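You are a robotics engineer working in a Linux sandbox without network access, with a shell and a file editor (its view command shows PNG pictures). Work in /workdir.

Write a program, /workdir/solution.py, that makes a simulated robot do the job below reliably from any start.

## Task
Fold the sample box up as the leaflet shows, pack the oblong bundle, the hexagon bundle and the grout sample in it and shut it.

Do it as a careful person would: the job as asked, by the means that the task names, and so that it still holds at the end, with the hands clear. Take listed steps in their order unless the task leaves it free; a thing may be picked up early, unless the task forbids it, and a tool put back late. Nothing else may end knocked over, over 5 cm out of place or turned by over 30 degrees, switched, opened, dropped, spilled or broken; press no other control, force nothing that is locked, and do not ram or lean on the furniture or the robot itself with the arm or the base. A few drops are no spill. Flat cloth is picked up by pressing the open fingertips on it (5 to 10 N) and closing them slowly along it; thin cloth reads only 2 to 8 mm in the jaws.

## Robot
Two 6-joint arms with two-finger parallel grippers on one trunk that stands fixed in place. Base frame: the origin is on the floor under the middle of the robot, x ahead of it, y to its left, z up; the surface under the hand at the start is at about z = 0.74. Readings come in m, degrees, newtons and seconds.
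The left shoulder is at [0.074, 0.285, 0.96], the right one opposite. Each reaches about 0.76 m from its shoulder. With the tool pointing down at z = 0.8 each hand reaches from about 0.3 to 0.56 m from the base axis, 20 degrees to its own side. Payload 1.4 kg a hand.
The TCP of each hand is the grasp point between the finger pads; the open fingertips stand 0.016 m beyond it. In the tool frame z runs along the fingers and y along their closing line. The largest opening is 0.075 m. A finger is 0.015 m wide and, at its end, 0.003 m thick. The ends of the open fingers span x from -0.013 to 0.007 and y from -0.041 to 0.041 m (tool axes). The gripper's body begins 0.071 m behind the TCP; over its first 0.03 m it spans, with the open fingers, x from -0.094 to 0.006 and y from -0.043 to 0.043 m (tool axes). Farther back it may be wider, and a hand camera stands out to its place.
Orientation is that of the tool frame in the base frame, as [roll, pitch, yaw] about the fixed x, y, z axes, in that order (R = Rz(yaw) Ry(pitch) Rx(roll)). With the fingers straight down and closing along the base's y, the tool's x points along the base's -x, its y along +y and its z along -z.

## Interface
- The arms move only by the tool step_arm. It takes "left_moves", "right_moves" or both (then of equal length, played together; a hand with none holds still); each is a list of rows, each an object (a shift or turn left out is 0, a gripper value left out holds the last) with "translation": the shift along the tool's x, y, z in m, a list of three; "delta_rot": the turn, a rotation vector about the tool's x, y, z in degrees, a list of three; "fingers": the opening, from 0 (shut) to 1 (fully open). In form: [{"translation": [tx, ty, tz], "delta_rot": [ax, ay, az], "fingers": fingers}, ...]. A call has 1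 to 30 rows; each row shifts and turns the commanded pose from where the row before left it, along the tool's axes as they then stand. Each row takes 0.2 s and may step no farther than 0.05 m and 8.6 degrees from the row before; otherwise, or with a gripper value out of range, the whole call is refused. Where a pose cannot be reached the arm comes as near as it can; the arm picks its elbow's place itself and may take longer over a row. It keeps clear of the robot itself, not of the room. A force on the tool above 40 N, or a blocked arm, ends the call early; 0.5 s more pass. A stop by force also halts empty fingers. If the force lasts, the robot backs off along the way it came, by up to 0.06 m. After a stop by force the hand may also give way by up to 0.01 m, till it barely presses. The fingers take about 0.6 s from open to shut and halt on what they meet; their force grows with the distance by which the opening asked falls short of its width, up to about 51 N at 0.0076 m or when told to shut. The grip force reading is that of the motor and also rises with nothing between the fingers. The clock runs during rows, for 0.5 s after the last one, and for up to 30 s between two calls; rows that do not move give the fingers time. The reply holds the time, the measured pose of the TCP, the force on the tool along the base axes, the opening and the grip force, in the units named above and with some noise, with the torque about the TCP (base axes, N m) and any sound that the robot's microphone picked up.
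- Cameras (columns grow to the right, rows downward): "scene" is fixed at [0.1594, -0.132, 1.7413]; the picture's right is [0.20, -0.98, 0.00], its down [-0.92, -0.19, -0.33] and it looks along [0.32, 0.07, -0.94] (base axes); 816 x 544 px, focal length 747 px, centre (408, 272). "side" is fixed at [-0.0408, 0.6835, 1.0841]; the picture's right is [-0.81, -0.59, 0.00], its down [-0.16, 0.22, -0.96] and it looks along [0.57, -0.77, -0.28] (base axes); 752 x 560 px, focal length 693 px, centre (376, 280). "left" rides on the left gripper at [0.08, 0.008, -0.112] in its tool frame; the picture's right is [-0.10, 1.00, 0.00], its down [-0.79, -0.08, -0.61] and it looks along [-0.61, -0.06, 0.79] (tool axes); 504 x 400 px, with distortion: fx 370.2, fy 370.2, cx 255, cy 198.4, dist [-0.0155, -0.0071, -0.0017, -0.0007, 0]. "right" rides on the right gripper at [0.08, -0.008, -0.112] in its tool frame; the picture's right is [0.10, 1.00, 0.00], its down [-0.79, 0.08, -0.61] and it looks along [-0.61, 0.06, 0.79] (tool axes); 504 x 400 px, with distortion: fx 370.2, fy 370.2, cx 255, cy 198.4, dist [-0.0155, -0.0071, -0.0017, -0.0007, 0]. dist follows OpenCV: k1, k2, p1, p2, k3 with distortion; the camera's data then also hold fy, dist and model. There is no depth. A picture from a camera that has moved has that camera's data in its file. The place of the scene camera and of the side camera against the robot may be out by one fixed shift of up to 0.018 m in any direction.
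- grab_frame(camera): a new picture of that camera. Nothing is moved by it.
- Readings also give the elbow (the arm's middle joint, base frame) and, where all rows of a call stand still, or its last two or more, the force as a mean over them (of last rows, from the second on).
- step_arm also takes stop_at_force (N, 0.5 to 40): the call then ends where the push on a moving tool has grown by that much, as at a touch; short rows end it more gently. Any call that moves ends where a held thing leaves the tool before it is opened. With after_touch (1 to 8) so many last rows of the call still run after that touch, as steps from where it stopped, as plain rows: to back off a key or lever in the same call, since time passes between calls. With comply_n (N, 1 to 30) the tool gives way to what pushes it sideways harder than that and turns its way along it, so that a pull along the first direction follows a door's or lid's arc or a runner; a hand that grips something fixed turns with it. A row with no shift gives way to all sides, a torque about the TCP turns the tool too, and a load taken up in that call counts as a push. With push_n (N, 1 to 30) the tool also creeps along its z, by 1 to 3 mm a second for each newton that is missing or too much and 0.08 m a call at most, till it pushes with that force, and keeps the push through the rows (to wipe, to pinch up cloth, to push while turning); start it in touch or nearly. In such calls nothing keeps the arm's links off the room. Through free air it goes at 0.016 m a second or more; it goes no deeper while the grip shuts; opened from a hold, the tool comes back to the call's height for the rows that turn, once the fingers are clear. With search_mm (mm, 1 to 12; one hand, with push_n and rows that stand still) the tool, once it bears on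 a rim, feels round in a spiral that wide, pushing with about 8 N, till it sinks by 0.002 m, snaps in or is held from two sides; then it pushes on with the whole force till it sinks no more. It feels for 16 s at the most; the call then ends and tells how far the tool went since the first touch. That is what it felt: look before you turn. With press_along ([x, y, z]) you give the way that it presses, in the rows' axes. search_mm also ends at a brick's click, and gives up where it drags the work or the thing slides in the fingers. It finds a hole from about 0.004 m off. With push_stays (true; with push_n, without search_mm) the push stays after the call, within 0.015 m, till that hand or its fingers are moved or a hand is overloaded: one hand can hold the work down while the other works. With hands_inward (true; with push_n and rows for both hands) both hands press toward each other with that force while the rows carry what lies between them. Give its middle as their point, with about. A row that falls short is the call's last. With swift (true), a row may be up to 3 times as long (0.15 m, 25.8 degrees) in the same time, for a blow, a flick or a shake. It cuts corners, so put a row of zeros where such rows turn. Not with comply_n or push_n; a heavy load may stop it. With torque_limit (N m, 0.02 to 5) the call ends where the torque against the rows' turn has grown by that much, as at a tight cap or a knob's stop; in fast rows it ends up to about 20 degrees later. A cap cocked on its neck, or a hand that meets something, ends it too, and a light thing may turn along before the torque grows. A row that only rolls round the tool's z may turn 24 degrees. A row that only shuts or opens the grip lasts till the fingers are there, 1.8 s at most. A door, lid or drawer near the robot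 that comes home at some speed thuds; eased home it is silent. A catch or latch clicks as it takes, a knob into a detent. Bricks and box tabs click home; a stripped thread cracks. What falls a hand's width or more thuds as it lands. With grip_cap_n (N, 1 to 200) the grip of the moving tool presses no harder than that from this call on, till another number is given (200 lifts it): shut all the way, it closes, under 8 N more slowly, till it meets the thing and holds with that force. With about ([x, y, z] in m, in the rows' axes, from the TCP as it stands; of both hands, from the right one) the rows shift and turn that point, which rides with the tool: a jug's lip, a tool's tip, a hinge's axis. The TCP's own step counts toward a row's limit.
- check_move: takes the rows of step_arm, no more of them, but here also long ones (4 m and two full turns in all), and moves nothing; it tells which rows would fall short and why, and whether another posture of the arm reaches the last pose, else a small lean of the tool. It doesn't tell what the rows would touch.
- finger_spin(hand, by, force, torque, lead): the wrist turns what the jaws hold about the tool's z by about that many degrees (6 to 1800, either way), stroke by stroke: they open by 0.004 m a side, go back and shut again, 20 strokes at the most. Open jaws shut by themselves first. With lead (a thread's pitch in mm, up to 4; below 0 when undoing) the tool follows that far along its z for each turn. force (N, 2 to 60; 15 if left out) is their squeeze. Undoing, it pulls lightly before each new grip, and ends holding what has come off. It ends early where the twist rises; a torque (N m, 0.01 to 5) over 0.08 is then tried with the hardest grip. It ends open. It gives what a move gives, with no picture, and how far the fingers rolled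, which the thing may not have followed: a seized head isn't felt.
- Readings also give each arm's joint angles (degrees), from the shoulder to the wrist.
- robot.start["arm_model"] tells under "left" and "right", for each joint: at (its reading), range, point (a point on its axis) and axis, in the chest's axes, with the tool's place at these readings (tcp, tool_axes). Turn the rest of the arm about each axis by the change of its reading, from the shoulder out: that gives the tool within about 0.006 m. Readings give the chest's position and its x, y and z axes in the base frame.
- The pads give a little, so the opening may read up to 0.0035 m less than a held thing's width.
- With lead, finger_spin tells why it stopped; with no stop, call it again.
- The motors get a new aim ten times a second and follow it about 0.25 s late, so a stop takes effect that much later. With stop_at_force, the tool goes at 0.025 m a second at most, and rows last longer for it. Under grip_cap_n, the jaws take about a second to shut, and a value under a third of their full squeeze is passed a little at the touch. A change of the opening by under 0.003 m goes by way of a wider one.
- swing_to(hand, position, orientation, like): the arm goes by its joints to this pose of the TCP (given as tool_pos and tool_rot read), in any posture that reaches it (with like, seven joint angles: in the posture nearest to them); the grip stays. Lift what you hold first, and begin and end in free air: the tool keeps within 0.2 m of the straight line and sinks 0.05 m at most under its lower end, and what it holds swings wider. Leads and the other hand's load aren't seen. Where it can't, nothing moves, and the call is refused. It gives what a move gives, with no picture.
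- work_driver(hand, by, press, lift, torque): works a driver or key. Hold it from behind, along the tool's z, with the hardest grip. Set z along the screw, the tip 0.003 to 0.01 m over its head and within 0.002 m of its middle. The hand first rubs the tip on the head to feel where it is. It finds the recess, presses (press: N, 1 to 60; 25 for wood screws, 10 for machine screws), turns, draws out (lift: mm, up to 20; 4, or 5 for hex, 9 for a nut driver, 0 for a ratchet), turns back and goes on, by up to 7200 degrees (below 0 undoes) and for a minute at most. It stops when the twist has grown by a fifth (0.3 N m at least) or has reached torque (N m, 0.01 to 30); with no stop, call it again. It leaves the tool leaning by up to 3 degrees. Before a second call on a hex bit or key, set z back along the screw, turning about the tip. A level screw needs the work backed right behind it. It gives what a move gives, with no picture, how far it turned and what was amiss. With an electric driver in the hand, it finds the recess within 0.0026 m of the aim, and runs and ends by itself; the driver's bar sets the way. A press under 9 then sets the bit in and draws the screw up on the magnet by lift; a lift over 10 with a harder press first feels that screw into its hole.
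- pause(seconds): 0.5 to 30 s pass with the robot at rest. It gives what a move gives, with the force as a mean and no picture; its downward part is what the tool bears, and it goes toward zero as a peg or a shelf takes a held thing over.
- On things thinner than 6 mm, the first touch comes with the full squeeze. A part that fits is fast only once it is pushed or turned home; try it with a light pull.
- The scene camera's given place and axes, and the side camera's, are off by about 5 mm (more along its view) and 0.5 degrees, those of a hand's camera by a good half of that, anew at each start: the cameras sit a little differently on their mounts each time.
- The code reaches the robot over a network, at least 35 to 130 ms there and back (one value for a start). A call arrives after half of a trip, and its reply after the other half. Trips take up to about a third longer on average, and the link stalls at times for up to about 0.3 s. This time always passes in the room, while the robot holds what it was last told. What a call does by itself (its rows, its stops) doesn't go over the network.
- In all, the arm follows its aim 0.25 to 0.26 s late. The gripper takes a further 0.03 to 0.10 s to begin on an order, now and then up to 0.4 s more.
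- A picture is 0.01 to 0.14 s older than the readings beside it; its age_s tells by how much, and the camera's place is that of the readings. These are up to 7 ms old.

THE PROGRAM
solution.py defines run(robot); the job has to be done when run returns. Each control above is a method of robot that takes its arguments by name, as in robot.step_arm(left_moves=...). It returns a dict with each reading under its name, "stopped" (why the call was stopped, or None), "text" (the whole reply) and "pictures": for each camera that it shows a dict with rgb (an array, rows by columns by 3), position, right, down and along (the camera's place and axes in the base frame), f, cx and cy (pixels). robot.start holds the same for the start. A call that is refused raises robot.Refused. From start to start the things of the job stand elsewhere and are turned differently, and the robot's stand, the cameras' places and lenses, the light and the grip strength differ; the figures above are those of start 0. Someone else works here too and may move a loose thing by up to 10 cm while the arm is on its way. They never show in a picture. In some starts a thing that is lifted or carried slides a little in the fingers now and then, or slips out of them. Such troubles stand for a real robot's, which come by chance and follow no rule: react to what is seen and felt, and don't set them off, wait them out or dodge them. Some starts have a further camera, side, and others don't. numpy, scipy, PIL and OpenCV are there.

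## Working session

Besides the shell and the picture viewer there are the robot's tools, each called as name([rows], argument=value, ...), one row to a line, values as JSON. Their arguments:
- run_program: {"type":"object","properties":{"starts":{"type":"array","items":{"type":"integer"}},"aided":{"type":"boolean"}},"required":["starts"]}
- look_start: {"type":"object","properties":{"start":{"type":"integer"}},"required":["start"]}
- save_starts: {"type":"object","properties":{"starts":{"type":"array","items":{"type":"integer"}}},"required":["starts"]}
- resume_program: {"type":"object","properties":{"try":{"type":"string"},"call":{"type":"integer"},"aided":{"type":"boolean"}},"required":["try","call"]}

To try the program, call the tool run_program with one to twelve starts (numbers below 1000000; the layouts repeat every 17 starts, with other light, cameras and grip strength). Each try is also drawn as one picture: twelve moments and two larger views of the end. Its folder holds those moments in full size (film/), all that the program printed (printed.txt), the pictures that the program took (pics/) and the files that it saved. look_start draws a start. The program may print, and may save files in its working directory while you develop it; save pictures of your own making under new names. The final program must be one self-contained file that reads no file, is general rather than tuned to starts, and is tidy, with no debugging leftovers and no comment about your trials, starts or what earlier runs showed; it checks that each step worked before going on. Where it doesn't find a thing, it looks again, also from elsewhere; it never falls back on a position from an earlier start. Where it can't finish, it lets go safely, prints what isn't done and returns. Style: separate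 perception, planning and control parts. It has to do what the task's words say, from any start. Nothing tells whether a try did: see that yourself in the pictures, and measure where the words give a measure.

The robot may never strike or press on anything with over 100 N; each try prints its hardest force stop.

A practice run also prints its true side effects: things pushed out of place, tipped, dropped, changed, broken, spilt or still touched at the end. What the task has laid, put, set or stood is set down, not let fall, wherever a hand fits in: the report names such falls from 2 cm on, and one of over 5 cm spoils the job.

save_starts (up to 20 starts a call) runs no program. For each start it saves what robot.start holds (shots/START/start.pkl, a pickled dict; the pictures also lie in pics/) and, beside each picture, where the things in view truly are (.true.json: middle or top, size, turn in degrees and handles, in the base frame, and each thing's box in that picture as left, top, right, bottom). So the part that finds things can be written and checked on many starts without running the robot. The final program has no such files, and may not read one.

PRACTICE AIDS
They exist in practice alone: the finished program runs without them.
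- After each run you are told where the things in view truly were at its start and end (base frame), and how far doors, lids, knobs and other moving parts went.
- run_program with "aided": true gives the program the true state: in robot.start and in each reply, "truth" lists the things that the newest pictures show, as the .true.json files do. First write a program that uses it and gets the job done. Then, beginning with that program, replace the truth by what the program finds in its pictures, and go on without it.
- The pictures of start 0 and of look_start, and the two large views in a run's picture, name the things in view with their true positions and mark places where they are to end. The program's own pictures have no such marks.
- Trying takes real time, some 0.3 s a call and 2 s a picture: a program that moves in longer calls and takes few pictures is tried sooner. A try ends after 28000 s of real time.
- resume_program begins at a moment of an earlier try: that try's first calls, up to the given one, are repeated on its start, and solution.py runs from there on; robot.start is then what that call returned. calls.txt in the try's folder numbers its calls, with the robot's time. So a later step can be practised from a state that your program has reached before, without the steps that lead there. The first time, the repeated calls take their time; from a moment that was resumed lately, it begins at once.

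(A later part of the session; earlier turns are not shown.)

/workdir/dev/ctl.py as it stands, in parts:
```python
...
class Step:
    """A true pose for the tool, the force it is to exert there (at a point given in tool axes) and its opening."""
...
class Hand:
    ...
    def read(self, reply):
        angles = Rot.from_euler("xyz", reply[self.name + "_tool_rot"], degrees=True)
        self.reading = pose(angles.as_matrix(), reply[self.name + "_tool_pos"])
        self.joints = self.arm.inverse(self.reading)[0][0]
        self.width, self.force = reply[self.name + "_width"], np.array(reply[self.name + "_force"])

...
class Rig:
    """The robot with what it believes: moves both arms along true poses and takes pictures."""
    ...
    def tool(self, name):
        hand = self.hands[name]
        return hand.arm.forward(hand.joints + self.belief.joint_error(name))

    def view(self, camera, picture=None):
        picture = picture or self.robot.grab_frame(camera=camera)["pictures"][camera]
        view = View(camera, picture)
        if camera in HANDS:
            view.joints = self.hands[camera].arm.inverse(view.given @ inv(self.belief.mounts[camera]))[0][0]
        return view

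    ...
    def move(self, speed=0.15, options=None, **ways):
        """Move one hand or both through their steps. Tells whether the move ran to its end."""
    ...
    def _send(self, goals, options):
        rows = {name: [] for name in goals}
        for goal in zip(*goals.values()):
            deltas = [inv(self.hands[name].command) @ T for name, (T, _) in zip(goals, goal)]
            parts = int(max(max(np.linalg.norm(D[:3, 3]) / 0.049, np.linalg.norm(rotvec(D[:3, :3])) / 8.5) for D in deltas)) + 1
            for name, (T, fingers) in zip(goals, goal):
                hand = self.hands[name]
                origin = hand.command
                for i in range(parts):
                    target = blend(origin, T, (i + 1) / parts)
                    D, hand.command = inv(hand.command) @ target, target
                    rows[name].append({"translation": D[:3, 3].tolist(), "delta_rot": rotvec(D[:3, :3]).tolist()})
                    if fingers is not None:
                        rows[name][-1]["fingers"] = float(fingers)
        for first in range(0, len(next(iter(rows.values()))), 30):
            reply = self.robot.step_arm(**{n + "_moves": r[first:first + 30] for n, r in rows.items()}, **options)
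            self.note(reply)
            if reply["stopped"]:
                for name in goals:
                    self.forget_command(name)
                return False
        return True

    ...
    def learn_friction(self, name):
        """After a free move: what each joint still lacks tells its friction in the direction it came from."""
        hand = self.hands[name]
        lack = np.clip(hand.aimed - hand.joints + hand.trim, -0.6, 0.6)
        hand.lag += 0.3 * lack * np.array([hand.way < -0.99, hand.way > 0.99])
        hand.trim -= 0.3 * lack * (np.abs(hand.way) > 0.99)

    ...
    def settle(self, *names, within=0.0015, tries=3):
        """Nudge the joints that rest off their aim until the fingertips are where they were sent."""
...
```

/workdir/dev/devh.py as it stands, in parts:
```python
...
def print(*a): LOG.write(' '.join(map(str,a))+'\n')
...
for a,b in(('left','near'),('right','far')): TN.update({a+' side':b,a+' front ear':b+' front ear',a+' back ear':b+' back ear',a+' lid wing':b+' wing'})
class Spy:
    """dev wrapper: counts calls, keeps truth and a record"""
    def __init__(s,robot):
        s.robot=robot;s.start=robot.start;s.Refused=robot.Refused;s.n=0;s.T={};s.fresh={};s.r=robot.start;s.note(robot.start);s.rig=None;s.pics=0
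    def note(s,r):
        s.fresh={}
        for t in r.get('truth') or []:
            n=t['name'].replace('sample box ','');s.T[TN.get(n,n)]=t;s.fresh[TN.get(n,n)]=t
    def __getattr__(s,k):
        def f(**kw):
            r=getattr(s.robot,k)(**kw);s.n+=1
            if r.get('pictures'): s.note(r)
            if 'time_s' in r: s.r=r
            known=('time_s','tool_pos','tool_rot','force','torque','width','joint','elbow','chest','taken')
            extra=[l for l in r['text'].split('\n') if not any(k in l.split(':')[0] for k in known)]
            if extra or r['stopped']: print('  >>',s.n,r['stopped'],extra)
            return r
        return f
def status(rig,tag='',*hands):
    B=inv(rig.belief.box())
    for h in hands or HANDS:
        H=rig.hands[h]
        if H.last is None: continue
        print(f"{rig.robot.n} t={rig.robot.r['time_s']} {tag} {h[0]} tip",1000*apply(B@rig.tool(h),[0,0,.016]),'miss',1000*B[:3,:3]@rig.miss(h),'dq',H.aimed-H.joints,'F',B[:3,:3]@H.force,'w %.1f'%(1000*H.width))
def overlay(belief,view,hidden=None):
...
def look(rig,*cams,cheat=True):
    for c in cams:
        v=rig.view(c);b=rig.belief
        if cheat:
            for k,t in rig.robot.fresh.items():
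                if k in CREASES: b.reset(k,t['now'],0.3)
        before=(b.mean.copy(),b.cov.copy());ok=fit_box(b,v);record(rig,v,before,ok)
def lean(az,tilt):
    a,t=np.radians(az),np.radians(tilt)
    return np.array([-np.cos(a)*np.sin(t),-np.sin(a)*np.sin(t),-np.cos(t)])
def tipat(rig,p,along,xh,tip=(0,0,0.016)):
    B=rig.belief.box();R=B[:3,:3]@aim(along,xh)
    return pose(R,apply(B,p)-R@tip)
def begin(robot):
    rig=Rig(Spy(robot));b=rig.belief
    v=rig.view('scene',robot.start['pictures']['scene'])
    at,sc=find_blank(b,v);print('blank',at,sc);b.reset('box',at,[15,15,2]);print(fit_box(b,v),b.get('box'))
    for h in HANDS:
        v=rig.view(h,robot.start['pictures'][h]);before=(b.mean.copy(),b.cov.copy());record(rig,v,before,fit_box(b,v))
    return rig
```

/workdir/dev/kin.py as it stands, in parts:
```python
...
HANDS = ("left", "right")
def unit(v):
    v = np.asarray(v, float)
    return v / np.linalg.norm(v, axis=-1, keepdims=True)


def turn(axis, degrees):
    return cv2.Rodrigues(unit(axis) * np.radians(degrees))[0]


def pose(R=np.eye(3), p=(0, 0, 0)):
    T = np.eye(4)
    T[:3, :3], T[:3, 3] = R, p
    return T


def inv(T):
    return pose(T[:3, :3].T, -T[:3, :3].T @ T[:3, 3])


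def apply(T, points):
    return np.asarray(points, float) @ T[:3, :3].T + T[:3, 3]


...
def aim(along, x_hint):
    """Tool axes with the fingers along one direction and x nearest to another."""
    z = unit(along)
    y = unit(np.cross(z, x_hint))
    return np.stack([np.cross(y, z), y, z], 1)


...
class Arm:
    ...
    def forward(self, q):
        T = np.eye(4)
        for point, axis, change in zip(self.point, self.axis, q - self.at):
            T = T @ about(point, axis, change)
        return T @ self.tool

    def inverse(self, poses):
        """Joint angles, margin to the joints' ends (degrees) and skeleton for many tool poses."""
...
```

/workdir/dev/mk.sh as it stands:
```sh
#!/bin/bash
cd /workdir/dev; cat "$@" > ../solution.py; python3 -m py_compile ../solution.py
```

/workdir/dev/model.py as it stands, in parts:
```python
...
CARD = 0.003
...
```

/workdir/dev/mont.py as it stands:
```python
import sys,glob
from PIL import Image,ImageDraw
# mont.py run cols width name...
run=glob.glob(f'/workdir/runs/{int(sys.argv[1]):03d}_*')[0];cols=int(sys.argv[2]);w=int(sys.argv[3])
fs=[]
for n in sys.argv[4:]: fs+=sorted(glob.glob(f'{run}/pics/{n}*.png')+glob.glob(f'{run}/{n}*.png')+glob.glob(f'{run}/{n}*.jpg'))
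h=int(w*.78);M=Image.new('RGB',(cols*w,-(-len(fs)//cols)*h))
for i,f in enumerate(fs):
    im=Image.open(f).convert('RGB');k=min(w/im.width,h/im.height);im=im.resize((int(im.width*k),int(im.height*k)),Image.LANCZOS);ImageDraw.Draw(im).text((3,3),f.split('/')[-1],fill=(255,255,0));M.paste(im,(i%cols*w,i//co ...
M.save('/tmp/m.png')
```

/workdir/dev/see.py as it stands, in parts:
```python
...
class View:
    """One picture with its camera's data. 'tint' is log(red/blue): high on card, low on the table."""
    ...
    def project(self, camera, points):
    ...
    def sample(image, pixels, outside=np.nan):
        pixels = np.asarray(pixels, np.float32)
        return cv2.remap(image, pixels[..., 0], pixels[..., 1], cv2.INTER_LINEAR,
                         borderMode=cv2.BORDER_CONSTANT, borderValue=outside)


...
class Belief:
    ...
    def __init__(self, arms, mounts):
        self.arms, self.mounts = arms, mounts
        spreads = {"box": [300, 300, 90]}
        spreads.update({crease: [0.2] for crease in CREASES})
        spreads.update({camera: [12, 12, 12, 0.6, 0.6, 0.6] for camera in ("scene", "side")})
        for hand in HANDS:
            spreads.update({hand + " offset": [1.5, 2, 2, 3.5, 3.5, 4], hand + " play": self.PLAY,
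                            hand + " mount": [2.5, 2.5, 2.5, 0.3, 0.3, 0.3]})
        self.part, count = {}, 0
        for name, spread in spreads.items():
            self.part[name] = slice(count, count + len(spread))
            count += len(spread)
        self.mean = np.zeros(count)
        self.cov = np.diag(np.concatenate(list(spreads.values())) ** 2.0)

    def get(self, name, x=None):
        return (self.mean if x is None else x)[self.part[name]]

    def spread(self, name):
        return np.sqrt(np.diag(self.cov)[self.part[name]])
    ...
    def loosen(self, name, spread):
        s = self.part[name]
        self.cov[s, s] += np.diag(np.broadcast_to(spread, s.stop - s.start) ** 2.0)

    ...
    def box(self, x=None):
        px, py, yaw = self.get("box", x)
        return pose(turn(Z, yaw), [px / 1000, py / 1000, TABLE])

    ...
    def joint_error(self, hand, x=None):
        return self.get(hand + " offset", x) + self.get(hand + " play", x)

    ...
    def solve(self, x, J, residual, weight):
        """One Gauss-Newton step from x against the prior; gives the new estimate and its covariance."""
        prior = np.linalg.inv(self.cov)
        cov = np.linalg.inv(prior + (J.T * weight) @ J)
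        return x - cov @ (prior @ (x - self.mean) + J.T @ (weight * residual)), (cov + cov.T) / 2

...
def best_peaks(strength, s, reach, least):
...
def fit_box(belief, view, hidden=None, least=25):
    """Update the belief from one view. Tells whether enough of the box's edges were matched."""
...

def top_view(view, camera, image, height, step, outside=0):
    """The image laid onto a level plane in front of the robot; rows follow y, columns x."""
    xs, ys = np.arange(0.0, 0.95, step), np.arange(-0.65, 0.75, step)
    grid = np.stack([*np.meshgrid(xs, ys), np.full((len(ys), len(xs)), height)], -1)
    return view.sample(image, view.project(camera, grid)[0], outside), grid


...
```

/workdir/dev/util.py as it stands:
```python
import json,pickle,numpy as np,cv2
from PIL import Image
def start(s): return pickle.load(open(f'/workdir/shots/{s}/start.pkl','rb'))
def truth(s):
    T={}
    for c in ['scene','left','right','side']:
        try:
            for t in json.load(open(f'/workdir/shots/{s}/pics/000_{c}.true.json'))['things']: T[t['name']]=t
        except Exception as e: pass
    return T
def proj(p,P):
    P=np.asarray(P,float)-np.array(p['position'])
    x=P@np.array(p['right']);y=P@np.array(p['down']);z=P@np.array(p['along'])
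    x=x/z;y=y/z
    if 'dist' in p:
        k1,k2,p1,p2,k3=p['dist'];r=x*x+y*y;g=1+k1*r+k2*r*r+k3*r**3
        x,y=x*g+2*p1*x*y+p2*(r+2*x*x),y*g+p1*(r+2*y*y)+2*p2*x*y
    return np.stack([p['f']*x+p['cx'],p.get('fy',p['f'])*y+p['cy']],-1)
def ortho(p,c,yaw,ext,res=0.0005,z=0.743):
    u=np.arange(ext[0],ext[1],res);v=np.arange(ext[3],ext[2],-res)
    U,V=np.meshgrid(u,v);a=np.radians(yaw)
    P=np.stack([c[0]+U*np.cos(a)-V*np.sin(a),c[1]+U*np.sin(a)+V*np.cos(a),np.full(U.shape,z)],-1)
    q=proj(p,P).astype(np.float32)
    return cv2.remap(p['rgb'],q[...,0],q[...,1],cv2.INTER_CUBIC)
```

```bash
cd /workdir; python3 - <<'E'
import re
s=open('dev/see.py').read()
s=s.replace('''        self.cov = np.diag(np.concatenate(list(spreads.values())) ** 2.0)

    def get''','''        self.cov = np.diag(np.concatenate(list(spreads.values())) ** 2.0)
        for hand in HANDS:
            along = np.r_[3.6 * mounts[hand][:3, 2], 0, 0, 0]
            self.cov[self.part[hand + " mount"], self.part[hand + " mount"]] += np.outer(along, along)

    def get''')
s=s.replace('hand + " mount": [2.5, 2.5, 2.5, 0.3, 0.3, 0.3]','hand + " mount": [1.7, 1.7, 1.7, 0.3, 0.3, 0.3]')
s=s.replace('''def top_view(''','''def fit_fingers(belief, view, width):
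    """Find where a hand's camera truly sits from the outline of its open fingers."""
    hand, part = view.name, belief.part[view.name + " mount"]
    share = (np.arange(24)[:, None, None] + 0.5) / 24
    points = (FINGER[:-1] + share * np.diff(FINGER, axis=0))[:, [0, 1, 3, 4]].reshape(-1, 3) + [0, width / 2, 0]
    along = np.tile(unit(np.diff(FINGER, axis=0))[[0, 1, 3, 4]], (24, 1))
    points, along = (np.vstack([v, v * [1, -1, 1]]) for v in (points, along))
    mirror = np.repeat([-1, 1], len(points) // 2)[:, None]
    brightness = np.exp(1.5 * view.light)

    def match(x):
        for reach in (10, 5, 2.5, 2.5):
            mount = belief.mount(hand, x)
            pixels = view.project(mount, points)[0]
            normal = mirror * unit(view.project(mount, points + 0.001 * along)[0] - pixels)[:, ::-1] * [1, -1]
            s = np.arange(-reach - 2, reach + 2.01, 0.5)
            line = view.sample(brightness, pixels[:, None] + normal[:, None] * s[:, None], 0)
            rise = (line[:, 2:] - line[:, :-2]) / (line.max(1, keepdims=True) + 200)
            offset, found = best_peaks(rise, s[1:-1], np.full(len(line), reach), 0.08)
            J = np.zeros((len(points), len(x)))
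            for k in range(part.start, part.stop):
                nudged = belief.mount(hand, x + 0.01 * (np.arange(len(x)) == k))
                J[:, k] = ((view.project(nudged, points)[0] - pixels) * normal).sum(1) / 0.01
            left = offset
            for _ in range(3):
                new, cov = belief.solve(x, J, -offset, found / (1 + (3 * left / reach) ** 2))
                left = offset - J @ (new - x)
            x = new
        return np.mean(found & (np.abs(left) < 0.7)), x, cov

    starts = np.tile(belief.mean, (9, 1))
    starts[:, part.start:part.start + 2] += [(a, b) for a in (0, -4, 4) for b in (0, -4, 4)]
    support, x, cov = max(map(match, starts), key=lambda fit: fit[0])
    if support > 0.6:
        belief.mean, belief.cov = x, cov
    return support


def top_view(''')
open('dev/see.py','w').write(s)
s=open('dev/model.py').read()
s+='''

# ----------------------------------------------------------------------------- the gripper
# Outline of one finger in tool axes (y counted from its inner face), down the back and up the inner face.

TIP, OPEN = 0.0148, 0.075
FINGER = np.array([(9.0, 21.6, -53.9), (7.4, 6.8, -13.8), (6.7, 2.35, 14.3),
                   (5.4, 0, 14.85), (-5.95, 0, 14.6), (-26.45, 0, -11.95)]) / 1000
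'''
open('dev/model.py','w').write(s)
s=open('dev/ctl.py').read()
s=s.replace('0.016','TIP')
s=s.replace('''            if reply["stopped"]:
''','''            if reply["stopped"] or "out of reach" in reply["text"]:
''')
open('dev/ctl.py','w').write(s)
s=open('dev/devh.py').read()
s=s.replace('0.016','TIP').replace('[0,0,.016]','[0,0,TIP]')
s=s.replace('''    for h in HANDS:
        v=rig.view(h,robot.start['pictures'][h]);''','''    for h in HANDS:
        v=rig.view(h,robot.start['pictures'][h]);print('fingers',fit_fingers(b,v,OPEN),b.get(h+' mount'));''')
open('dev/devh.py','w').write(s)
E
cat > /tmp/t.py <<'E'
import sys,time;sys.path.insert(0,'dev')
from util import *
for f in('kin','model','see','ctl'): exec(open(f'dev/{f}.py').read())
np.set_printoptions(precision=1,suppress=True,linewidth=200)
class R_:pass
for s in range(17):
    r=R_();r.start=start(s);rig=Rig(r);o=[]
    for h in HANDS:
        t=time.time();o+=[round(fit_fingers(rig.belief,View(h,r.start['pictures'][h]),OPEN),2),rig.belief.get(h+' mount')[:3]]
    print(s,*o,round(time.time()-t,2))
E
python3 /tmp/t.py; grep -i -h "reach\|short" runs/*/log.txt | head -5
```

```text
0 0.99 [ 1.4 -2.2  0.7] 0.96 [-2.2  2.8 -0. ] 0.24
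1 0.99 [ 3.6  0.1 -3.5] 0.99 [-2.   1.4  1.4] 0.23
2 0.98 [-1.4 -2.7  2.3] 0.99 [-2.6  1.6  6.4] 0.15
3 0.99 [2.  0.3 1.6] 0.98 [-1.3  1.1 -2. ] 0.22
4 0.98 [ 0.8  1.3 -1.5] 0.99 [ 5.1  1.  -4.7] 0.14
5 0.99 [-1.5 -0.1  1.6] 0.84 [-2.4 -0.2 -0.2] 0.15
6 0.97 [0.1 0.3 2.7] 0.98 [-2.7  0.4 -0.3] 0.23
7 0.99 [ 1.8 -0.8  2.1] 0.97 [ 2.9  1.9 -6.5] 0.24
8 0.97 [ 2.3 -1.1 -2.5] 0.95 [-2.7 -2.6  1.3] 0.22
9 0.99 [-2.8  0.8  3.3] 0.99 [ 2.1 -1.3 -2.6] 0.22
10 0.99 [-2.4 -0.8  1.7] 0.83 [-0.5  1.2 -0.4] 0.2
11 0.98 [-0.8 -3.1  1.7] 0.96 [ 2.1 -2.6 -1.3] 0.16
12 0.98 [-1.6  1.2 -1.6] 0.99 [ 4.7  2.4 -8.4] 0.17
13 0.99 [-0.6  0.1 -0.6] 0.97 [-0.3  0.6  3.2] 0.16
14 0.96 [-1.1  3.   3.2] 0.99 [ 1.7  0.4 -2.3] 0.17
15 0.99 [-0.5 -0.7 -2. ] 0.98 [1.  0.5 0.2] 0.16
16 0.98 [ 2.   0.1 -1.9] 0.96 [-4.7 -0.   7.5] 0.17
  >> 9 None ['left hand out of reach, approached as far as the arm can: row 6 (row 6: the arm would meet the other arm; short by 0.0 m and 5.0 degrees)']
```

```bash
cd /workdir; cat > dev/e5.py <<'E'
def straddle(rig,H,o,rho,w,f=0.0,fingers=None,xs=1,dz=0.0,side=0.0,pitch=0.0):
    """inner fingertip at H (box frame); o = outward"""
    B=rig.belief.box();o=np.array(o,float);r=np.radians(rho)
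    z=-Z*np.cos(r)+o*np.sin(r);c=o*np.cos(r)+Z*np.sin(r)
    R=aim(z,xs*np.cross(c,z));s=np.sign(R[:,1]@c);R=R@turn(Y,pitch)
    at=np.array([0,-s*(w/2+(0.0023 if rho>0 else 0)),TIP]);P=np.array(H)+[0,0,dz]-o*(0.0023 if rho>0 else 0)
    return Step(B@pose(R,P-R@at),B[:3,:3]@(-f*Z+side*o),at,fingers)
def run(robot):
    rig=begin(robot);b=rig.belief
    for i,(u,vr,tl,xh) in enumerate([(-0.06,-0.1,0,-X),(-0.05,-0.06,15,turn(Z,50)@-X)]):
        rig.move(left=tipat(rig,[-0.02,0.2,0.12],lean(120,tl),-X),right=tipat(rig,[u,vr,0.12],lean(-120,tl),xh))
        for h in HANDS: rig.learn_friction(h)
        status(rig,'cal');look(rig,'left','right')
    H=[-0.0875,-0.02,CARD];o=-X
    S=lambda rho,w,f=0,fingers=None,**k:straddle(rig,H,o,rho,w,f,fingers,xs=xs,**k)
    for xs in (1,-1):
        print(xs,rig.hands['right'].arm.inverse([S(r,0.06).tool for r in(-3,20,45,60)])[1],S(0,.06).tool[:3,0])
    xs=1
    if S(0,.06).tool[1,0]<0: xs=-1
    w=0.062
    rig.move(right=S(-2.3,w,fingers=w/OPEN,dz=0.06));look(rig,'right')
    rig.move(right=S(-2.3,w,dz=0.012));rig.settle('right');status(rig,'hover','right');look(rig,'right')
    rig.move(0.03,right=[S(-2.3,w),S(-2.3,w,15)]);status(rig,'down','right');look(rig,'right')
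    print('roll',np.degrees(np.arcsin(rig.tool('right')[2,1])))
    w=0.055
    rig.move(0.03,dict(grip_cap_n=7),right=[S(-2.3,w,15,0)]*6);status(rig,'squeeze','right');print(rig.robot.r['right_finger_force']);look(rig,'right')
    for a in (12,25,42):
        rig.move(0.03,right=[S(a,w,15)]);status(rig,f'roll{a}','right');print(rig.robot.r['right_finger_force'],rig.robot.r['right_wrist_torque']);look(rig,'right','side')
    rig.move(0.05,right=[S(42,w,10,0.85),S(42,0.064,10,0.85),S(0,0.064,10)]);status(rig,f'back','right');look(rig,'right','side')
    rig.move(0.03,right=[S(0,0.052,15,0)]*6);status(rig,'squeeze','right');look(rig,'right','side')
E
dev/mk.sh kin.py model.py see.py ctl.py devh.py e5.py
```

```text
(no output)
```

run_program(starts=[9], aided=true)

```text
start 9: the program ran to its end; ended at 55 s after 32 calls; force stops 0; side effects: sample box left side is still touched; picture: runs/007_start9/film.png
truly, at the start (base frame, m): sample box middle [0.431, -0.001, 0.741], turned 9.0 degrees; oblong bundle middle [0.42, -0.293, 0.75], turned 106.0 degrees; sample box inside top [0.43, 0.001, 0.743], turned 9.0 degrees; hexagon bundle middle [0.314, -0.195, 0.75], turned 2.0 degrees; grout sample middle [0.696, -0.176, 0.755], turned 122.0 degrees; sample box left back ear middle [0.298, 0.086, 0.741], turned to 0.0 degrees (shut 90.0, open 0.0); sample box left side middle [0.315, -0.02, 0.741], turned to 0.0 degrees (shut 90.0, open 0.0); sample box left front ear middle [0.333, -0.126, 0.741], turned to -0.0 degrees (shut 90.0, open 0.0); sample box back wall middle [0.413, 0.105, 0.741], turned to -0.0 degrees (shut 90.0, open 0.0); sample box left lid wing middle [0.291, 0.192, 0.741], turned to 0.0 degrees (shut 90.0, open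 0.0); sample box inner wall middle [0.457, -0.163, 0.741], turned to -0.0 degrees (shut 90.0, open 0.0); sample box wall top middle [0.453, -0.135, 0.741], turned to -0.0 degrees (shut 90.0, open 0.0); sample box front wall middle [0.448, -0.106, 0.741], turned to -0.0 degrees (shut 90.0, open 0.0); sample box lid middle [0.397, 0.206, 0.741], turned to 0.0 degrees (shut 90.0, open 0.0); sample box right back ear middle [0.529, 0.124, 0.741], turned to 0.0 degrees (shut 90.0, open 0.0); sample box right side middle [0.546, 0.019, 0.741], turned to 0.0 degrees (shut 90.0, open 0.0)
truly, at the end (base frame, m): sample box middle [0.451, 0.012, 0.742], turned 9.0 degrees; oblong bundle middle [0.42, -0.293, 0.75], turned 106.0 degrees; sample box inside top [0.451, 0.013, 0.743], turned 9.0 degrees; hexagon bundle middle [0.314, -0.195, 0.75], turned 2.0 degrees; grout sample middle [0.696, -0.176, 0.755], turned 122.0 degrees; sample box left side middle [0.335, -0.006, 0.741], turned to 0.0 degrees (shut 90.0, open 0.0); sample box left front ear middle [0.352, -0.112, 0.742], turned to 0.3 degrees (shut 90.0, open 0.0); sample box left back ear middle [0.319, 0.1, 0.742], turned to 0.7 degrees (shut 90.0, open 0.0); sample box lid middle [0.42, 0.219, 0.742], turned to -0.0 degrees (shut 90.0, open 0.0); sample box front wall middle [0.467, -0.094, 0.742], turned to 0.1 degrees (shut 90.0, open 0.0); sample box left lid wing middle [0.314, 0.206, 0.742], turned to 0.3 degrees (shut 90.0, open 0.0); sample box wall top middle [0.472, -0.123, 0.742], turned to -0.1 degrees (shut 90.0, open 0.0); sample box back wall middle [0.435, 0.118, 0.742], turned to 0.0 degrees (shut 90.0, open 0.0); sample box lid flap middle [0.405, 0.315, 0.742], turned to 0.0 degrees (shut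 90.0, open 0.0); sample box inner wall middle [0.476, -0.151, 0.742], turned to -0.0 degrees (shut 90.0, open 0.0); sample box right lid wing middle [0.525, 0.238, 0.742], turned to -0.0 degrees (shut 90.0, open 0.0)
truly, parts that move: sample box left back ear turns from 90 (shut) to 0 (open) degrees: 0 at the start, 0 to 0.7 on the way, 0.7 at the end; sample box left side turns from 90 (shut) to 0 (open) degrees: 0 at the start, 0 to 0.2 on the way, 0 at the end; sample box left front ear turns from 90 (shut) to 0 (open) degrees: -0 at the start, -0 to 0.3 on the way, 0.3 at the end; sample box back wall turns from 90 (shut) to 0 (open) degrees: -0 at the start, -0 to -0 on the way, 0 at the end; sample box left lid wing turns from 90 (shut) to 0 (open) degrees: 0 at the start, 0 to 0.3 on the way, 0.3 at the end; sample box inner wall turns from 90 (shut) to 0 (open) degrees: -0 at the start, -0 to -0 on the way, -0 at the end; sample box wall top turns from 90 (shut) to 0 (open) degrees: -0 at the start, -0.1 to -0 on the way, -0.1 at the end; sample box front wall turns from 90 (shut) to 0 (open) degrees: -0 at the start, -0 to 0.1 on the way, 0.1 at the end
```

```bash
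cd /workdir; cat runs/007*/log.txt
```

```text
blank (np.float64(435.0), np.float64(5.551115123125783e-13), 9) 0.9508888113432673
True [435.    2.4   9.6]
fingers 0.9895833333333334 [-2.8  0.8  3.3 -0.2 -0.1  0.1]
0 LOOK left ok [435.3  -0.4   9.6] ([0.431, -0.001], 9.0, 0) 
fingers 0.9895833333333334 [ 2.1 -1.3 -2.6  0.1 -0.   0.1]
0 LOOK right ok [433.2  -1.5   9.5] ([0.431, -0.001], 9.0, 0) 
1 t=8.6 cal l tip [-19.4 200.1 119.2] miss [-0.6 -0.1  0.8] dq [-0.  -0.1 -0.1  0.2 -0.1  0. ] F [-3.2  1.4 -0.2] w 75.1
1 t=8.6 cal r tip [-60.3 -99.8 117.9] miss [ 0.3 -0.2  2.1] dq [-0.   0.2 -0.8  0.8  0.1  0. ] F [-1.6 -0.6 -0.4] w 75.1
2 LOOK left ok [433.1  -0.5   9.5] ([0.431, -0.001], 9.0, 0) 
3 LOOK right ok [428.5  -2.4   9.3] ([0.431, -0.001], 9.0, 0) 
4 t=14.2 cal l tip [-20.4 201.2 118.1] miss [ 0.4 -1.2  1.9] dq [ 0.1 -0.4  0.2 -0.2 -0.2 -0. ] F [ 1.2 -1.2  0.8] w 75.1
4 t=14.2 cal r tip [-53.4 -59.1 116.7] miss [ 3.4 -0.9  3.3] dq [-0.1 -0.1 -0.5  0.   0.  -0. ] F [-1.3 -0.7  0. ] w 75.1
5 LOOK left ok [428.9  -2.4   9.3] ([0.431, -0.001], 9.0, 0) 
6 LOOK right ok [429.2  -3.2   9.3] ([0.431, -0.001], 9.0, 0) 
1 [ 54.9  22.2 -27.9 -39.9] [ 0.2 -1.   0. ]
-1 [ -2.5   4.2 -13.  -40.4] [-0.2  1.   0. ]
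8 LOOK right ok [428.8  -3.3   9.3] ([0.431, -0.001], 9.0, 0) 
12 t=27.4 hover r tip [-120.4  -20.1   13.9] miss [ 1.9  0.1 -0.1] dq [-0.  -0.   0.1 -0.2  0.   2.1] F [ 0.4  0.2 -1. ] w 62.2
13 LOOK right ok [428.6  -3.4   9.3] ([0.431, -0.001], 9.0, 0) 
14 t=30.8 down r tip [-125.7  -22.1   -1.8] miss [7.2 2.1 3.5] dq [-0.1 -0.5 -0.1 -0.7  0.2  2.3] F [ 1.   1.4 15.4] w 62.3
15 LOOK right ok [428.2  -3.7   9.3] ([0.431, -0.001], 9.0, 0) 
roll 1.866696583317023
16 t=34.2 squeeze r tip [-119.4  -22.     0.3] miss [4.4 2.  1.6] dq [ 0.2 -0.6  0.7 -1.4  0.3  2. ] F [ 0.2  1.4 12.8] w 47.3
8.7
17 LOOK right ok [428.1  -3.7   9.3] ([0.43, -0.001], 9.0, 0) 
18 t=36.9 roll12 r tip [-114.4  -22.5    3.9] miss [0.1 2.5 5.3] dq [ 0.2 -0.7 -0.1  0.6 -0.6 -0.3] F [-1.7 -0.6 12.3] w 33.6
0.0 [-0.01, -0.15, 0.0]
19 LOOK right ok [427.9  -3.8   9.3] ([0.428, -0.002], 9.0, 0) 
20 LOOK side ok [428.8  -4.6   8.9] ([0.423, -0.004], 8.0, 0) 
21 t=41.6 roll25 r tip [-108.6  -24.1    0.2] miss [-3.6  4.1 15.4] dq [ 0.2 -1.4 -0.6  2.7 -1.5 -0.8] F [-1.9 -1.4  8.5] w 0.0
43.5 [-0.01, -0.03, -0.02]
22 LOOK right ok [428.8  -4.7   8.9] ([0.42, -0.005], 8.0, 0) 
23 LOOK side ok [428.9  -4.8   8.9] ([0.42, -0.005], 8.0, 0) 
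24 t=44.7 roll42 r tip [-88.2 -15.   -1.9] miss [-19.1  -5.   24.8] dq [ 0.1 -0.4 -1.   8.9 -1.4  1. ] F [-11.9  -4.7  13.4] w 0.0
43.9 [0.23, -0.51, 0.01]
25 LOOK right ok [428.9  -4.7   8.9] ([0.436, 0.009], 9.0, 0) 
26 LOOK side NO [428.9  -4.7   8.9] ([0.436, 0.009], 9.0, 0) 
27 t=49.3 back r tip [-107.4  -16.2    1.6] miss [-12.1  -3.8   1.4] dq [ 0.1 -0.7  0.6  1.9 -0.5  1.8] F [6.  2.2 5.3] w 63.5
28 LOOK right NO [428.9  -4.7   8.9] ([0.455, 0.014], 9.0, 0) 
29 LOOK side NO [428.9  -4.7   8.9] ([0.455, 0.014], 9.0, 0) 
30 t=53.1 squeeze r tip [-103.8  -18.7    0.2] miss [-9.7 -1.3  2.8] dq [ 0.2 -1.   0.9  1.4 -0.9  1. ] F [ 1.6  0.6 10.9] w 42.2
31 LOOK right NO [428.9  -4.7   8.9] ([0.451, 0.012], 9.0, 0) 
32 LOOK side NO [428.9  -4.7   8.9] ([0.451, 0.012], 9.0, 0) 
```

```bash
cd /workdir; python3 dev/mont.py 7 3 640 o013 o015 o017 o019 o020 o022; cat runs/007*/calls.txt | cut -c1-200 | head -40
```

```text
1 8.6 s step_arm
2 8.7 s grab_frame
3 10.0 s grab_frame
4 14.2 s step_arm
5 14.3 s grab_frame
6 15.9 s grab_frame
7 22.3 s step_arm
8 22.4 s grab_frame
9 24.9 s step_arm
10 25.7 s step_arm
11 26.7 s step_arm
12 27.4 s step_arm
13 27.5 s grab_frame
14 30.8 s step_arm
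15 30.9 s grab_frame
16 34.2 s step_arm
17 34.2 s grab_frame
18 36.9 s step_arm
19 36.9 s grab_frame
20 38.4 s grab_frame
21 41.6 s step_arm
22 41.7 s grab_frame
23 42.8 s grab_frame
24 44.7 s step_arm
25 44.8 s grab_frame
26 45.8 s grab_frame
27 49.3 s step_arm
28 49.4 s grab_frame
29 50.9 s grab_frame
30 53.1 s step_arm
31 53.2 s grab_frame
32 54.7 s grab_frame
```

View /tmp/m.png

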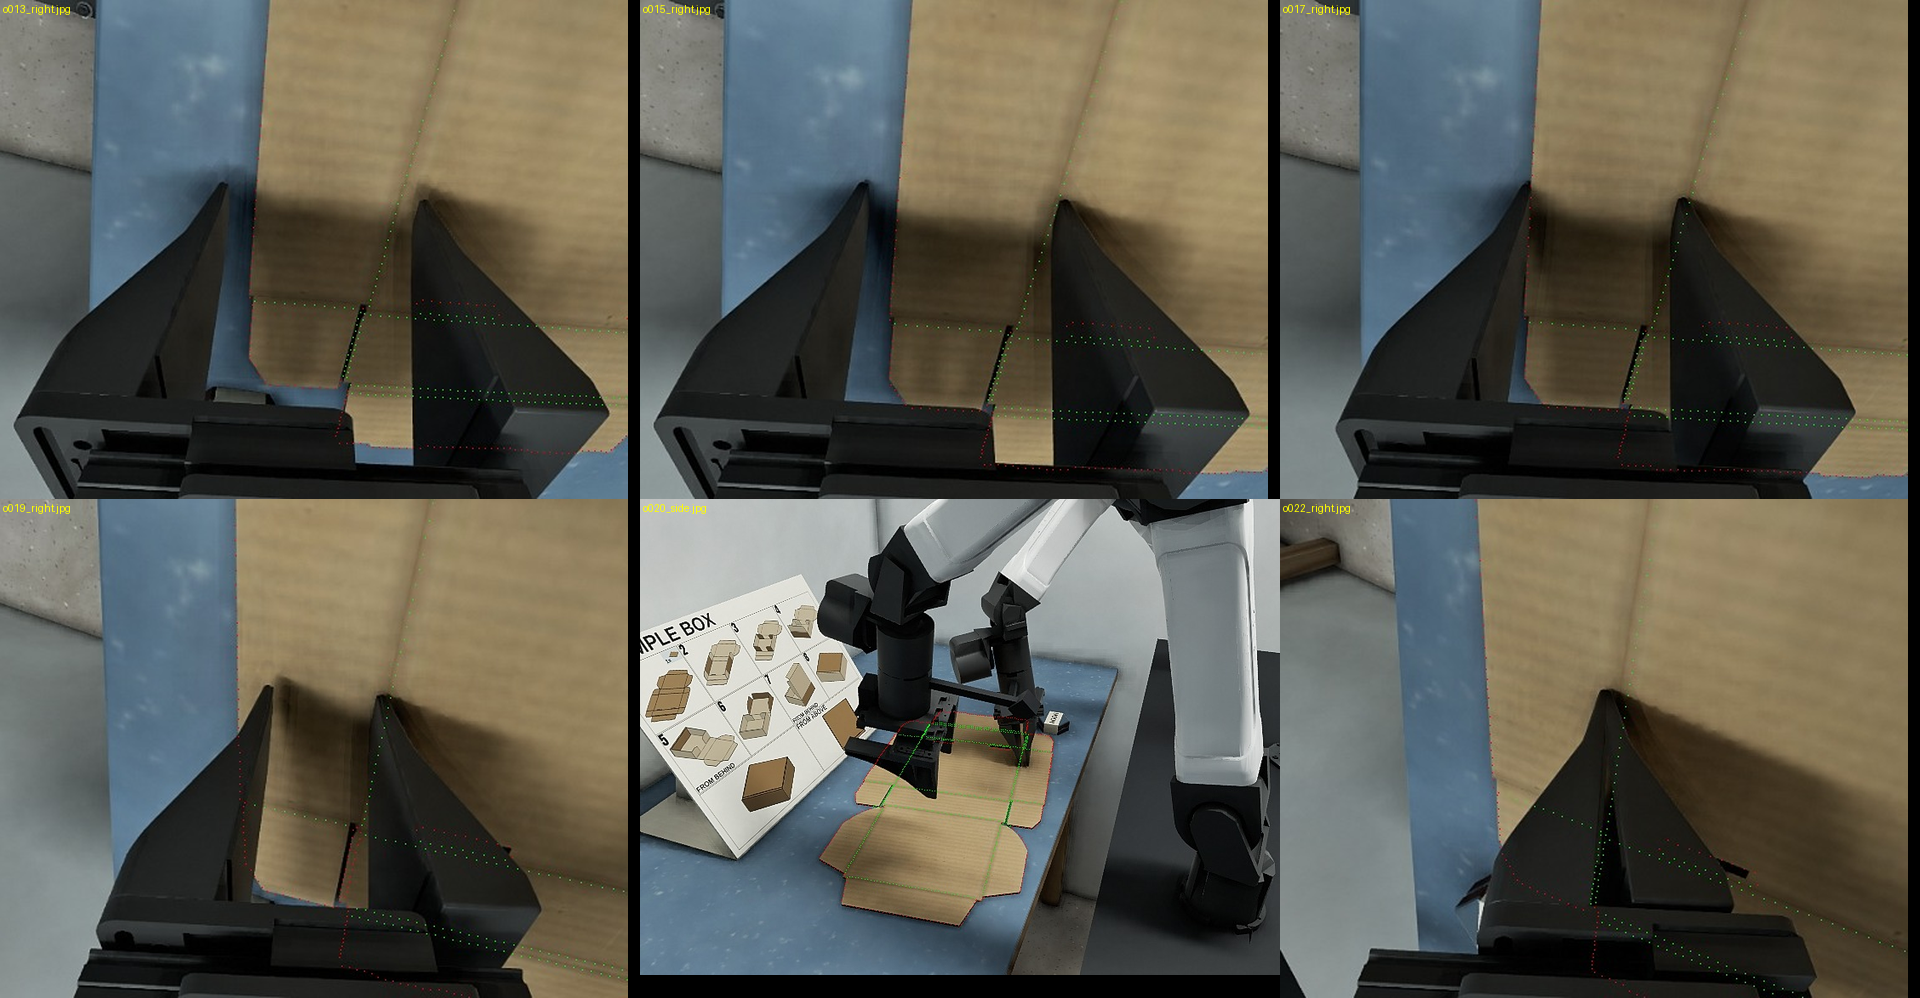

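```bash
cd /workdir; cat > dev/off.py <<'E'
import sys,glob,pickle;sys.path.insert(0,'/workdir/dev')
from util import *
for f in('kin','model','see','ctl'): exec(open(f'/workdir/dev/{f}.py').read())
np.set_printoptions(precision=1,suppress=True,linewidth=200)
class R_:pass
def rig0(s):
    r=R_();r.start=start(s%17);return Rig(r)
def load(run,n,cam='*'):
    f=glob.glob(f'/workdir/runs/{run:03d}_*/v{n:03d}_{cam}.pkl')[0];d=pickle.load(open(f,'rb'));v=d['view']
    G=v['given'];view=View(v['name'],dict(rgb=v['rgb'],right=G[:3,0],down=G[:3,1],along=G[:3,2],position=G[:3,3],f=v['f'],fy=v['focal'][1],cx=v['centre'][0]+.5,cy=v['centre'][1]+.5,dist=v['dist']),v['joints'])
    return view,d
E
cat > /tmp/t.py <<'E'
exec(open('/workdir/dev/off.py').read())
rig=rig0(9);b=rig.belief
for n in(8,13,15,17,19):
    v,d=load(7,n);w=d['hands']['right'][1]
    for k in('before','after','free'):
        if k=='free':
            b.mean,b.cov=(x.copy() for x in d['before']);b.loosen('right play',2);b.loosen('box',[2,2,.3]);fit_box(b,v);fit_box(b,v)
        else: b.mean,b.cov=d[k]
        T=inv(b.box())@rig.hands['right'].arm.forward(v.joints+b.joint_error('right'))
        print(n,k,1000*apply(T,[[0,w/2,TIP],[0,-w/2,TIP]]).ravel(),'roll',round(np.degrees(np.arcsin(T[2,1])),1),'pitch',round(np.degrees(np.arcsin(T[2,0])),1),b.joint_error('right'),v.joints)
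E
python3 /tmp/t.py
```

```text
8 before [ -88.1  -18.4   64.4 -150.2  -21.1   61.8] roll 2.4 pitch 0.3 [-1.3  1.3 -1.   2.3 -0.8  0.8] [ 40.9  21.9 116.6  36.6  91.7 117. ]
8 after [ -87.2  -22.9   62.6 -149.3  -25.2   60.1] roll 2.3 pitch -0.5 [-1.6  1.5 -1.   2.6 -0.2  0.9] [ 40.9  21.9 116.6  36.6  91.7 117. ]
8 free [ -87.3  -22.6   60.5 -149.4  -25.1   58.2] roll 2.2 pitch -1.3 [-1.3  2.  -1.4  2.9  0.4  0.9] [ 40.9  21.9 116.6  36.6  91.7 117. ]
13 before [ -89.1  -19.4   15.1 -151.2  -21.6   12.8] roll 2.1 pitch -0.1 [-1.5  1.5 -1.   2.6 -0.3  0.9] [ 41.3  28.8 119.8  26.6  91.4 117.5]
13 after [ -88.8  -19.8   15.1 -150.9  -22.2   12.9] roll 2.0 pitch -0.3 [-1.6  1.5 -1.1  2.8 -0.2  0.7] [ 41.3  28.8 119.8  26.6  91.4 117.5]
13 free [ -88.8  -20.6   13.4 -150.9  -23.2   11.3] roll 1.9 pitch -0.8 [-1.5  1.9 -1.4  3.   0.2  0.6] [ 41.3  28.8 119.8  26.6  91.4 117.5]
15 before [ -94.3  -21.    -1.1 -156.5  -23.5   -2.3] roll 1.1 pitch -0.5 [-1.6  1.5 -1.1  2.8 -0.2  0.7] [ 41.5  31.1 120.7  24.3  91.2 117.6]
15 after [ -90.   -21.     0.7 -152.2  -23.4   -1.3] roll 1.9 pitch -0.6 [-1.7  1.3 -1.3  2.4  0.2  0.7] [ 41.5  31.1 120.7  24.3  91.2 117.6]
15 free [ -89.9  -21.2    2.  -152.1  -23.8    0.1] roll 1.8 pitch -0.5 [-1.8  1.2 -1.4  2.8  0.   0.3] [ 41.5  31.1 120.7  24.3  91.2 117.6]
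17 before [ -95.5  -21.5    0.8 -142.7  -23.    -0. ] roll 1.0 pitch -0.5 [-1.7  1.3 -1.3  2.5  0.2  0.7] [ 41.   31.7 119.3  25.8  90.7 117.6]
17 after [ -95.1  -21.5    1.  -142.4  -23.1    0.1] roll 1.0 pitch -0.5 [-1.7  1.3 -1.3  2.4  0.2  0.6] [ 41.   31.7 119.3  25.8  90.7 117.6]
17 free [ -94.9  -20.6    2.8 -142.2  -22.3    2.1] roll 0.9 pitch -0.2 [-1.7  1.1 -1.5  2.9 -0.1  0.3] [ 41.   31.7 119.3  25.8  90.7 117.6]
19 before [ -97.4  -22.8    0.2 -130.2  -22.5    7.2] roll -12.1 pitch -0.5 [-1.6  1.3 -1.2  2.5 -0.1  0.7] [ 37.5  40.6 103.2  44.6  85.1 116. ]
19 after [ -96.1  -23.2    0.7 -129.   -22.9    7.6] roll -11.8 pitch -0.6 [-1.6  1.2 -1.2  2.4  0.1  0.5] [ 37.5  40.6 103.2  44.6  85.1 116. ]
19 free [ -95.   -20.6    3.4 -128.   -20.5   10.2] roll -11.6 pitch -0.2 [-1.4  0.9 -1.5  2.6 -0.   0.4] [ 37.5  40.6 103.2  44.6  85.1 116. ]
```

```bash
cd /workdir; python3 - <<'E'
s=open('dev/devh.py').read()
s=s.replace('''            if 'time_s' in r: s.r=r
''','''            if 'time_s' in r: s.r=r;pickle.dump((s.n,k,kw,{a:b for a,b in r.items() if a not in('pictures','text')}),CALLS);CALLS.flush()
''').replace("class Spy:","CALLS=open('calls.pkl','wb')\nclass Spy:")
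s+='''
def tips(rig,h):
    T=inv(rig.belief.box())@rig.tool(h);w=rig.hands[h].width
    print('     tips',1000*apply(T,[0,w/2,TIP]),1000*apply(T,[0,-w/2,TIP]),'roll %.1f pitch %.1f'%tuple(np.degrees(np.arcsin(T[2,[1,0]]))),'err',rig.belief.joint_error(h),'grip',rig.robot.r[h+'_finger_force'])
def close(rig,h,*more):
    b=rig.belief;b.loosen(h+' play',0.5);b.loosen('box',[1,1,.3]);look(rig,h,*more);tips(rig,h)
'''
open('dev/devh.py','w').write(s)
s=open('dev/e5.py').read()
s=s[:s.index('    H=[-0.0875')]+'''    H=[-0.0735,0.0,CARD];o=-X
    S=lambda rho,w,f=0,fingers=None,**k:straddle(rig,H,o,rho,w,f,fingers,xs=1,**k)
    w=0.075;r0=-1.5
    rig.move(right=S(r0,w,fingers=1,dz=0.06));look(rig,'right')
    rig.move(right=S(r0,w,dz=0.012));look(rig,'right');rig.settle('right');status(rig,'hover','right');close(rig,'right')
    rig.move(0.03,right=[S(r0,w,dz=-0.003)]);status(rig,'touch','right');close(rig,'right')
    rig.move(0.03,right=[S(r0,w,18)]);status(rig,'down','right');close(rig,'right')
    rig.move(0.03,right=[S(r0,w,18)]);status(rig,'down2','right');close(rig,'right')
    rig.move(0.03,dict(grip_cap_n=8),right=[S(r0,0.069,18,0)]*6);status(rig,'squeeze','right');close(rig,'right')
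    for a in (6,14,28):
        rig.move(0.03,right=[S(a,rig.hands['right'].width,18)]);status(rig,f'roll{a}','right');close(rig,'right')
    w=rig.hands['right'].width
    rig.move(0.05,right=[S(28,w,10,1),S(28,0.075,10,1),S(0,0.075,15)]);status(rig,f'back','right');close(rig,'right')
    rig.move(0.03,dict(grip_cap_n=10),right=[S(0,0.06,18,0)]*6);status(rig,'squeeze','right');close(rig,'right','side')
'''
open('dev/e5.py','w').write(s)
E
dev/mk.sh kin.py model.py see.py ctl.py devh.py e5.py
```

```text
(no output)
```

run_program(starts=[9], aided=true)

```text
start 9: the program ran to its end; ended at 52 s after 33 calls; force stops 1, the hardest at 40 N; side effects: sample box left side is still touched; picture: runs/008_start9/film.png
truly, at the start (base frame, m): sample box middle [0.431, -0.001, 0.741], turned 9.0 degrees; oblong bundle middle [0.42, -0.293, 0.75], turned 106.0 degrees; sample box inside top [0.43, 0.001, 0.743], turned 9.0 degrees; hexagon bundle middle [0.314, -0.195, 0.75], turned 2.0 degrees; grout sample middle [0.696, -0.176, 0.755], turned 122.0 degrees; sample box left back ear middle [0.298, 0.086, 0.741], turned to 0.0 degrees (shut 90.0, open 0.0); sample box left side middle [0.315, -0.02, 0.741], turned to 0.0 degrees (shut 90.0, open 0.0); sample box left front ear middle [0.333, -0.126, 0.741], turned to -0.0 degrees (shut 90.0, open 0.0); sample box back wall middle [0.413, 0.105, 0.741], turned to -0.0 degrees (shut 90.0, open 0.0); sample box left lid wing middle [0.291, 0.192, 0.741], turned to 0.0 degrees (shut 90.0, open 0.0); sample box inner wall middle [0.457, -0.163, 0.741], turned to -0.0 degrees (shut 90.0, open 0.0); sample box wall top middle [0.453, -0.135, 0.741], turned to -0.0 degrees (shut 90.0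, open 0.0); sample box front wall middle [0.448, -0.106, 0.741], turned to -0.0 degrees (shut 90.0, open 0.0); sample box lid middle [0.397, 0.206, 0.741], turned to 0.0 degrees (shut 90.0, open 0.0); sample box right back ear middle [0.529, 0.124, 0.741], turned to 0.0 degrees (shut 90.0, open 0.0); sample box right side middle [0.546, 0.019, 0.741], turned to 0.0 degrees (shut 90.0, open 0.0)
truly, at the end (base frame, m): sample box middle [0.442, 0.016, 0.741], turned 5.0 degrees; oblong bundle middle [0.42, -0.293, 0.75], turned 106.0 degrees; sample box inside top [0.441, 0.018, 0.743], turned 5.0 degrees; hexagon bundle middle [0.314, -0.195, 0.75], turned 2.0 degrees; grout sample middle [0.696, -0.176, 0.755], turned 122.0 degrees; sample box left side middle [0.325, 0.006, 0.741], turned to 0.0 degrees (shut 90.0, open 0.0); sample box left front ear middle [0.335, -0.101, 0.742], turned to 0.5 degrees (shut 90.0, open 0.0); sample box left back ear middle [0.315, 0.112, 0.742], turned to 0.6 degrees (shut 90.0, open 0.0); sample box lid middle [0.422, 0.225, 0.741], turned to 0.0 degrees (shut 90.0, open 0.0); sample box left lid wing middle [0.316, 0.218, 0.742], turned to 0.3 degrees (shut 90.0, open 0.0); sample box front wall middle [0.451, -0.091, 0.742], turned to 0.1 degrees (shut 90.0, open 0.0); sample box back wall middle [0.432, 0.123, 0.741], turned to 0.1 degrees (shut 90.0, open 0.0); sample box wall top middle [0.454, -0.119, 0.742], turned to 0.0 degrees (shut 90.0, open 0.0); sample box lid flap middle [0.414, 0.322, 0.742], turned to -0.0 degrees (shut 90.0, open 0.0); sample box inner wall middle [0.456, -0.148, 0.742], turned to -0.0 degrees (shut 90.0, open 0.0); sample box right lid wing middle [0.528, 0.238, 0.742], turned to 0.0 degrees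 (shut 90.0, open 0.0)
truly, parts that move: sample box left back ear turns from 90 (shut) to 0 (open) degrees: 0 at the start, 0 to 0.6 on the way, 0.6 at the end; sample box left side turns from 90 (shut) to 0 (open) degrees: 0 at the start, -0.1 to 0.3 on the way, 0 at the end; sample box left front ear turns from 90 (shut) to 0 (open) degrees: -0 at the start, -0 to 0.5 on the way, 0.5 at the end; sample box back wall turns from 90 (shut) to 0 (open) degrees: -0 at the start, -0 to 0.1 on the way, 0.1 at the end; sample box left lid wing turns from 90 (shut) to 0 (open) degrees: 0 at the start, 0 to 0.3 on the way, 0.3 at the end; sample box inner wall turns from 90 (shut) to 0 (open) degrees: -0 at the start, -0 to -0 on the way, -0 at the end; sample box wall top turns from 90 (shut) to 0 (open) degrees: -0 at the start, -0 to -0 on the way, 0 at the end; sample box front wall turns from 90 (shut) to 0 (open) degrees: -0 at the start, -0 to 0.1 on the way, 0.1 at the end
```

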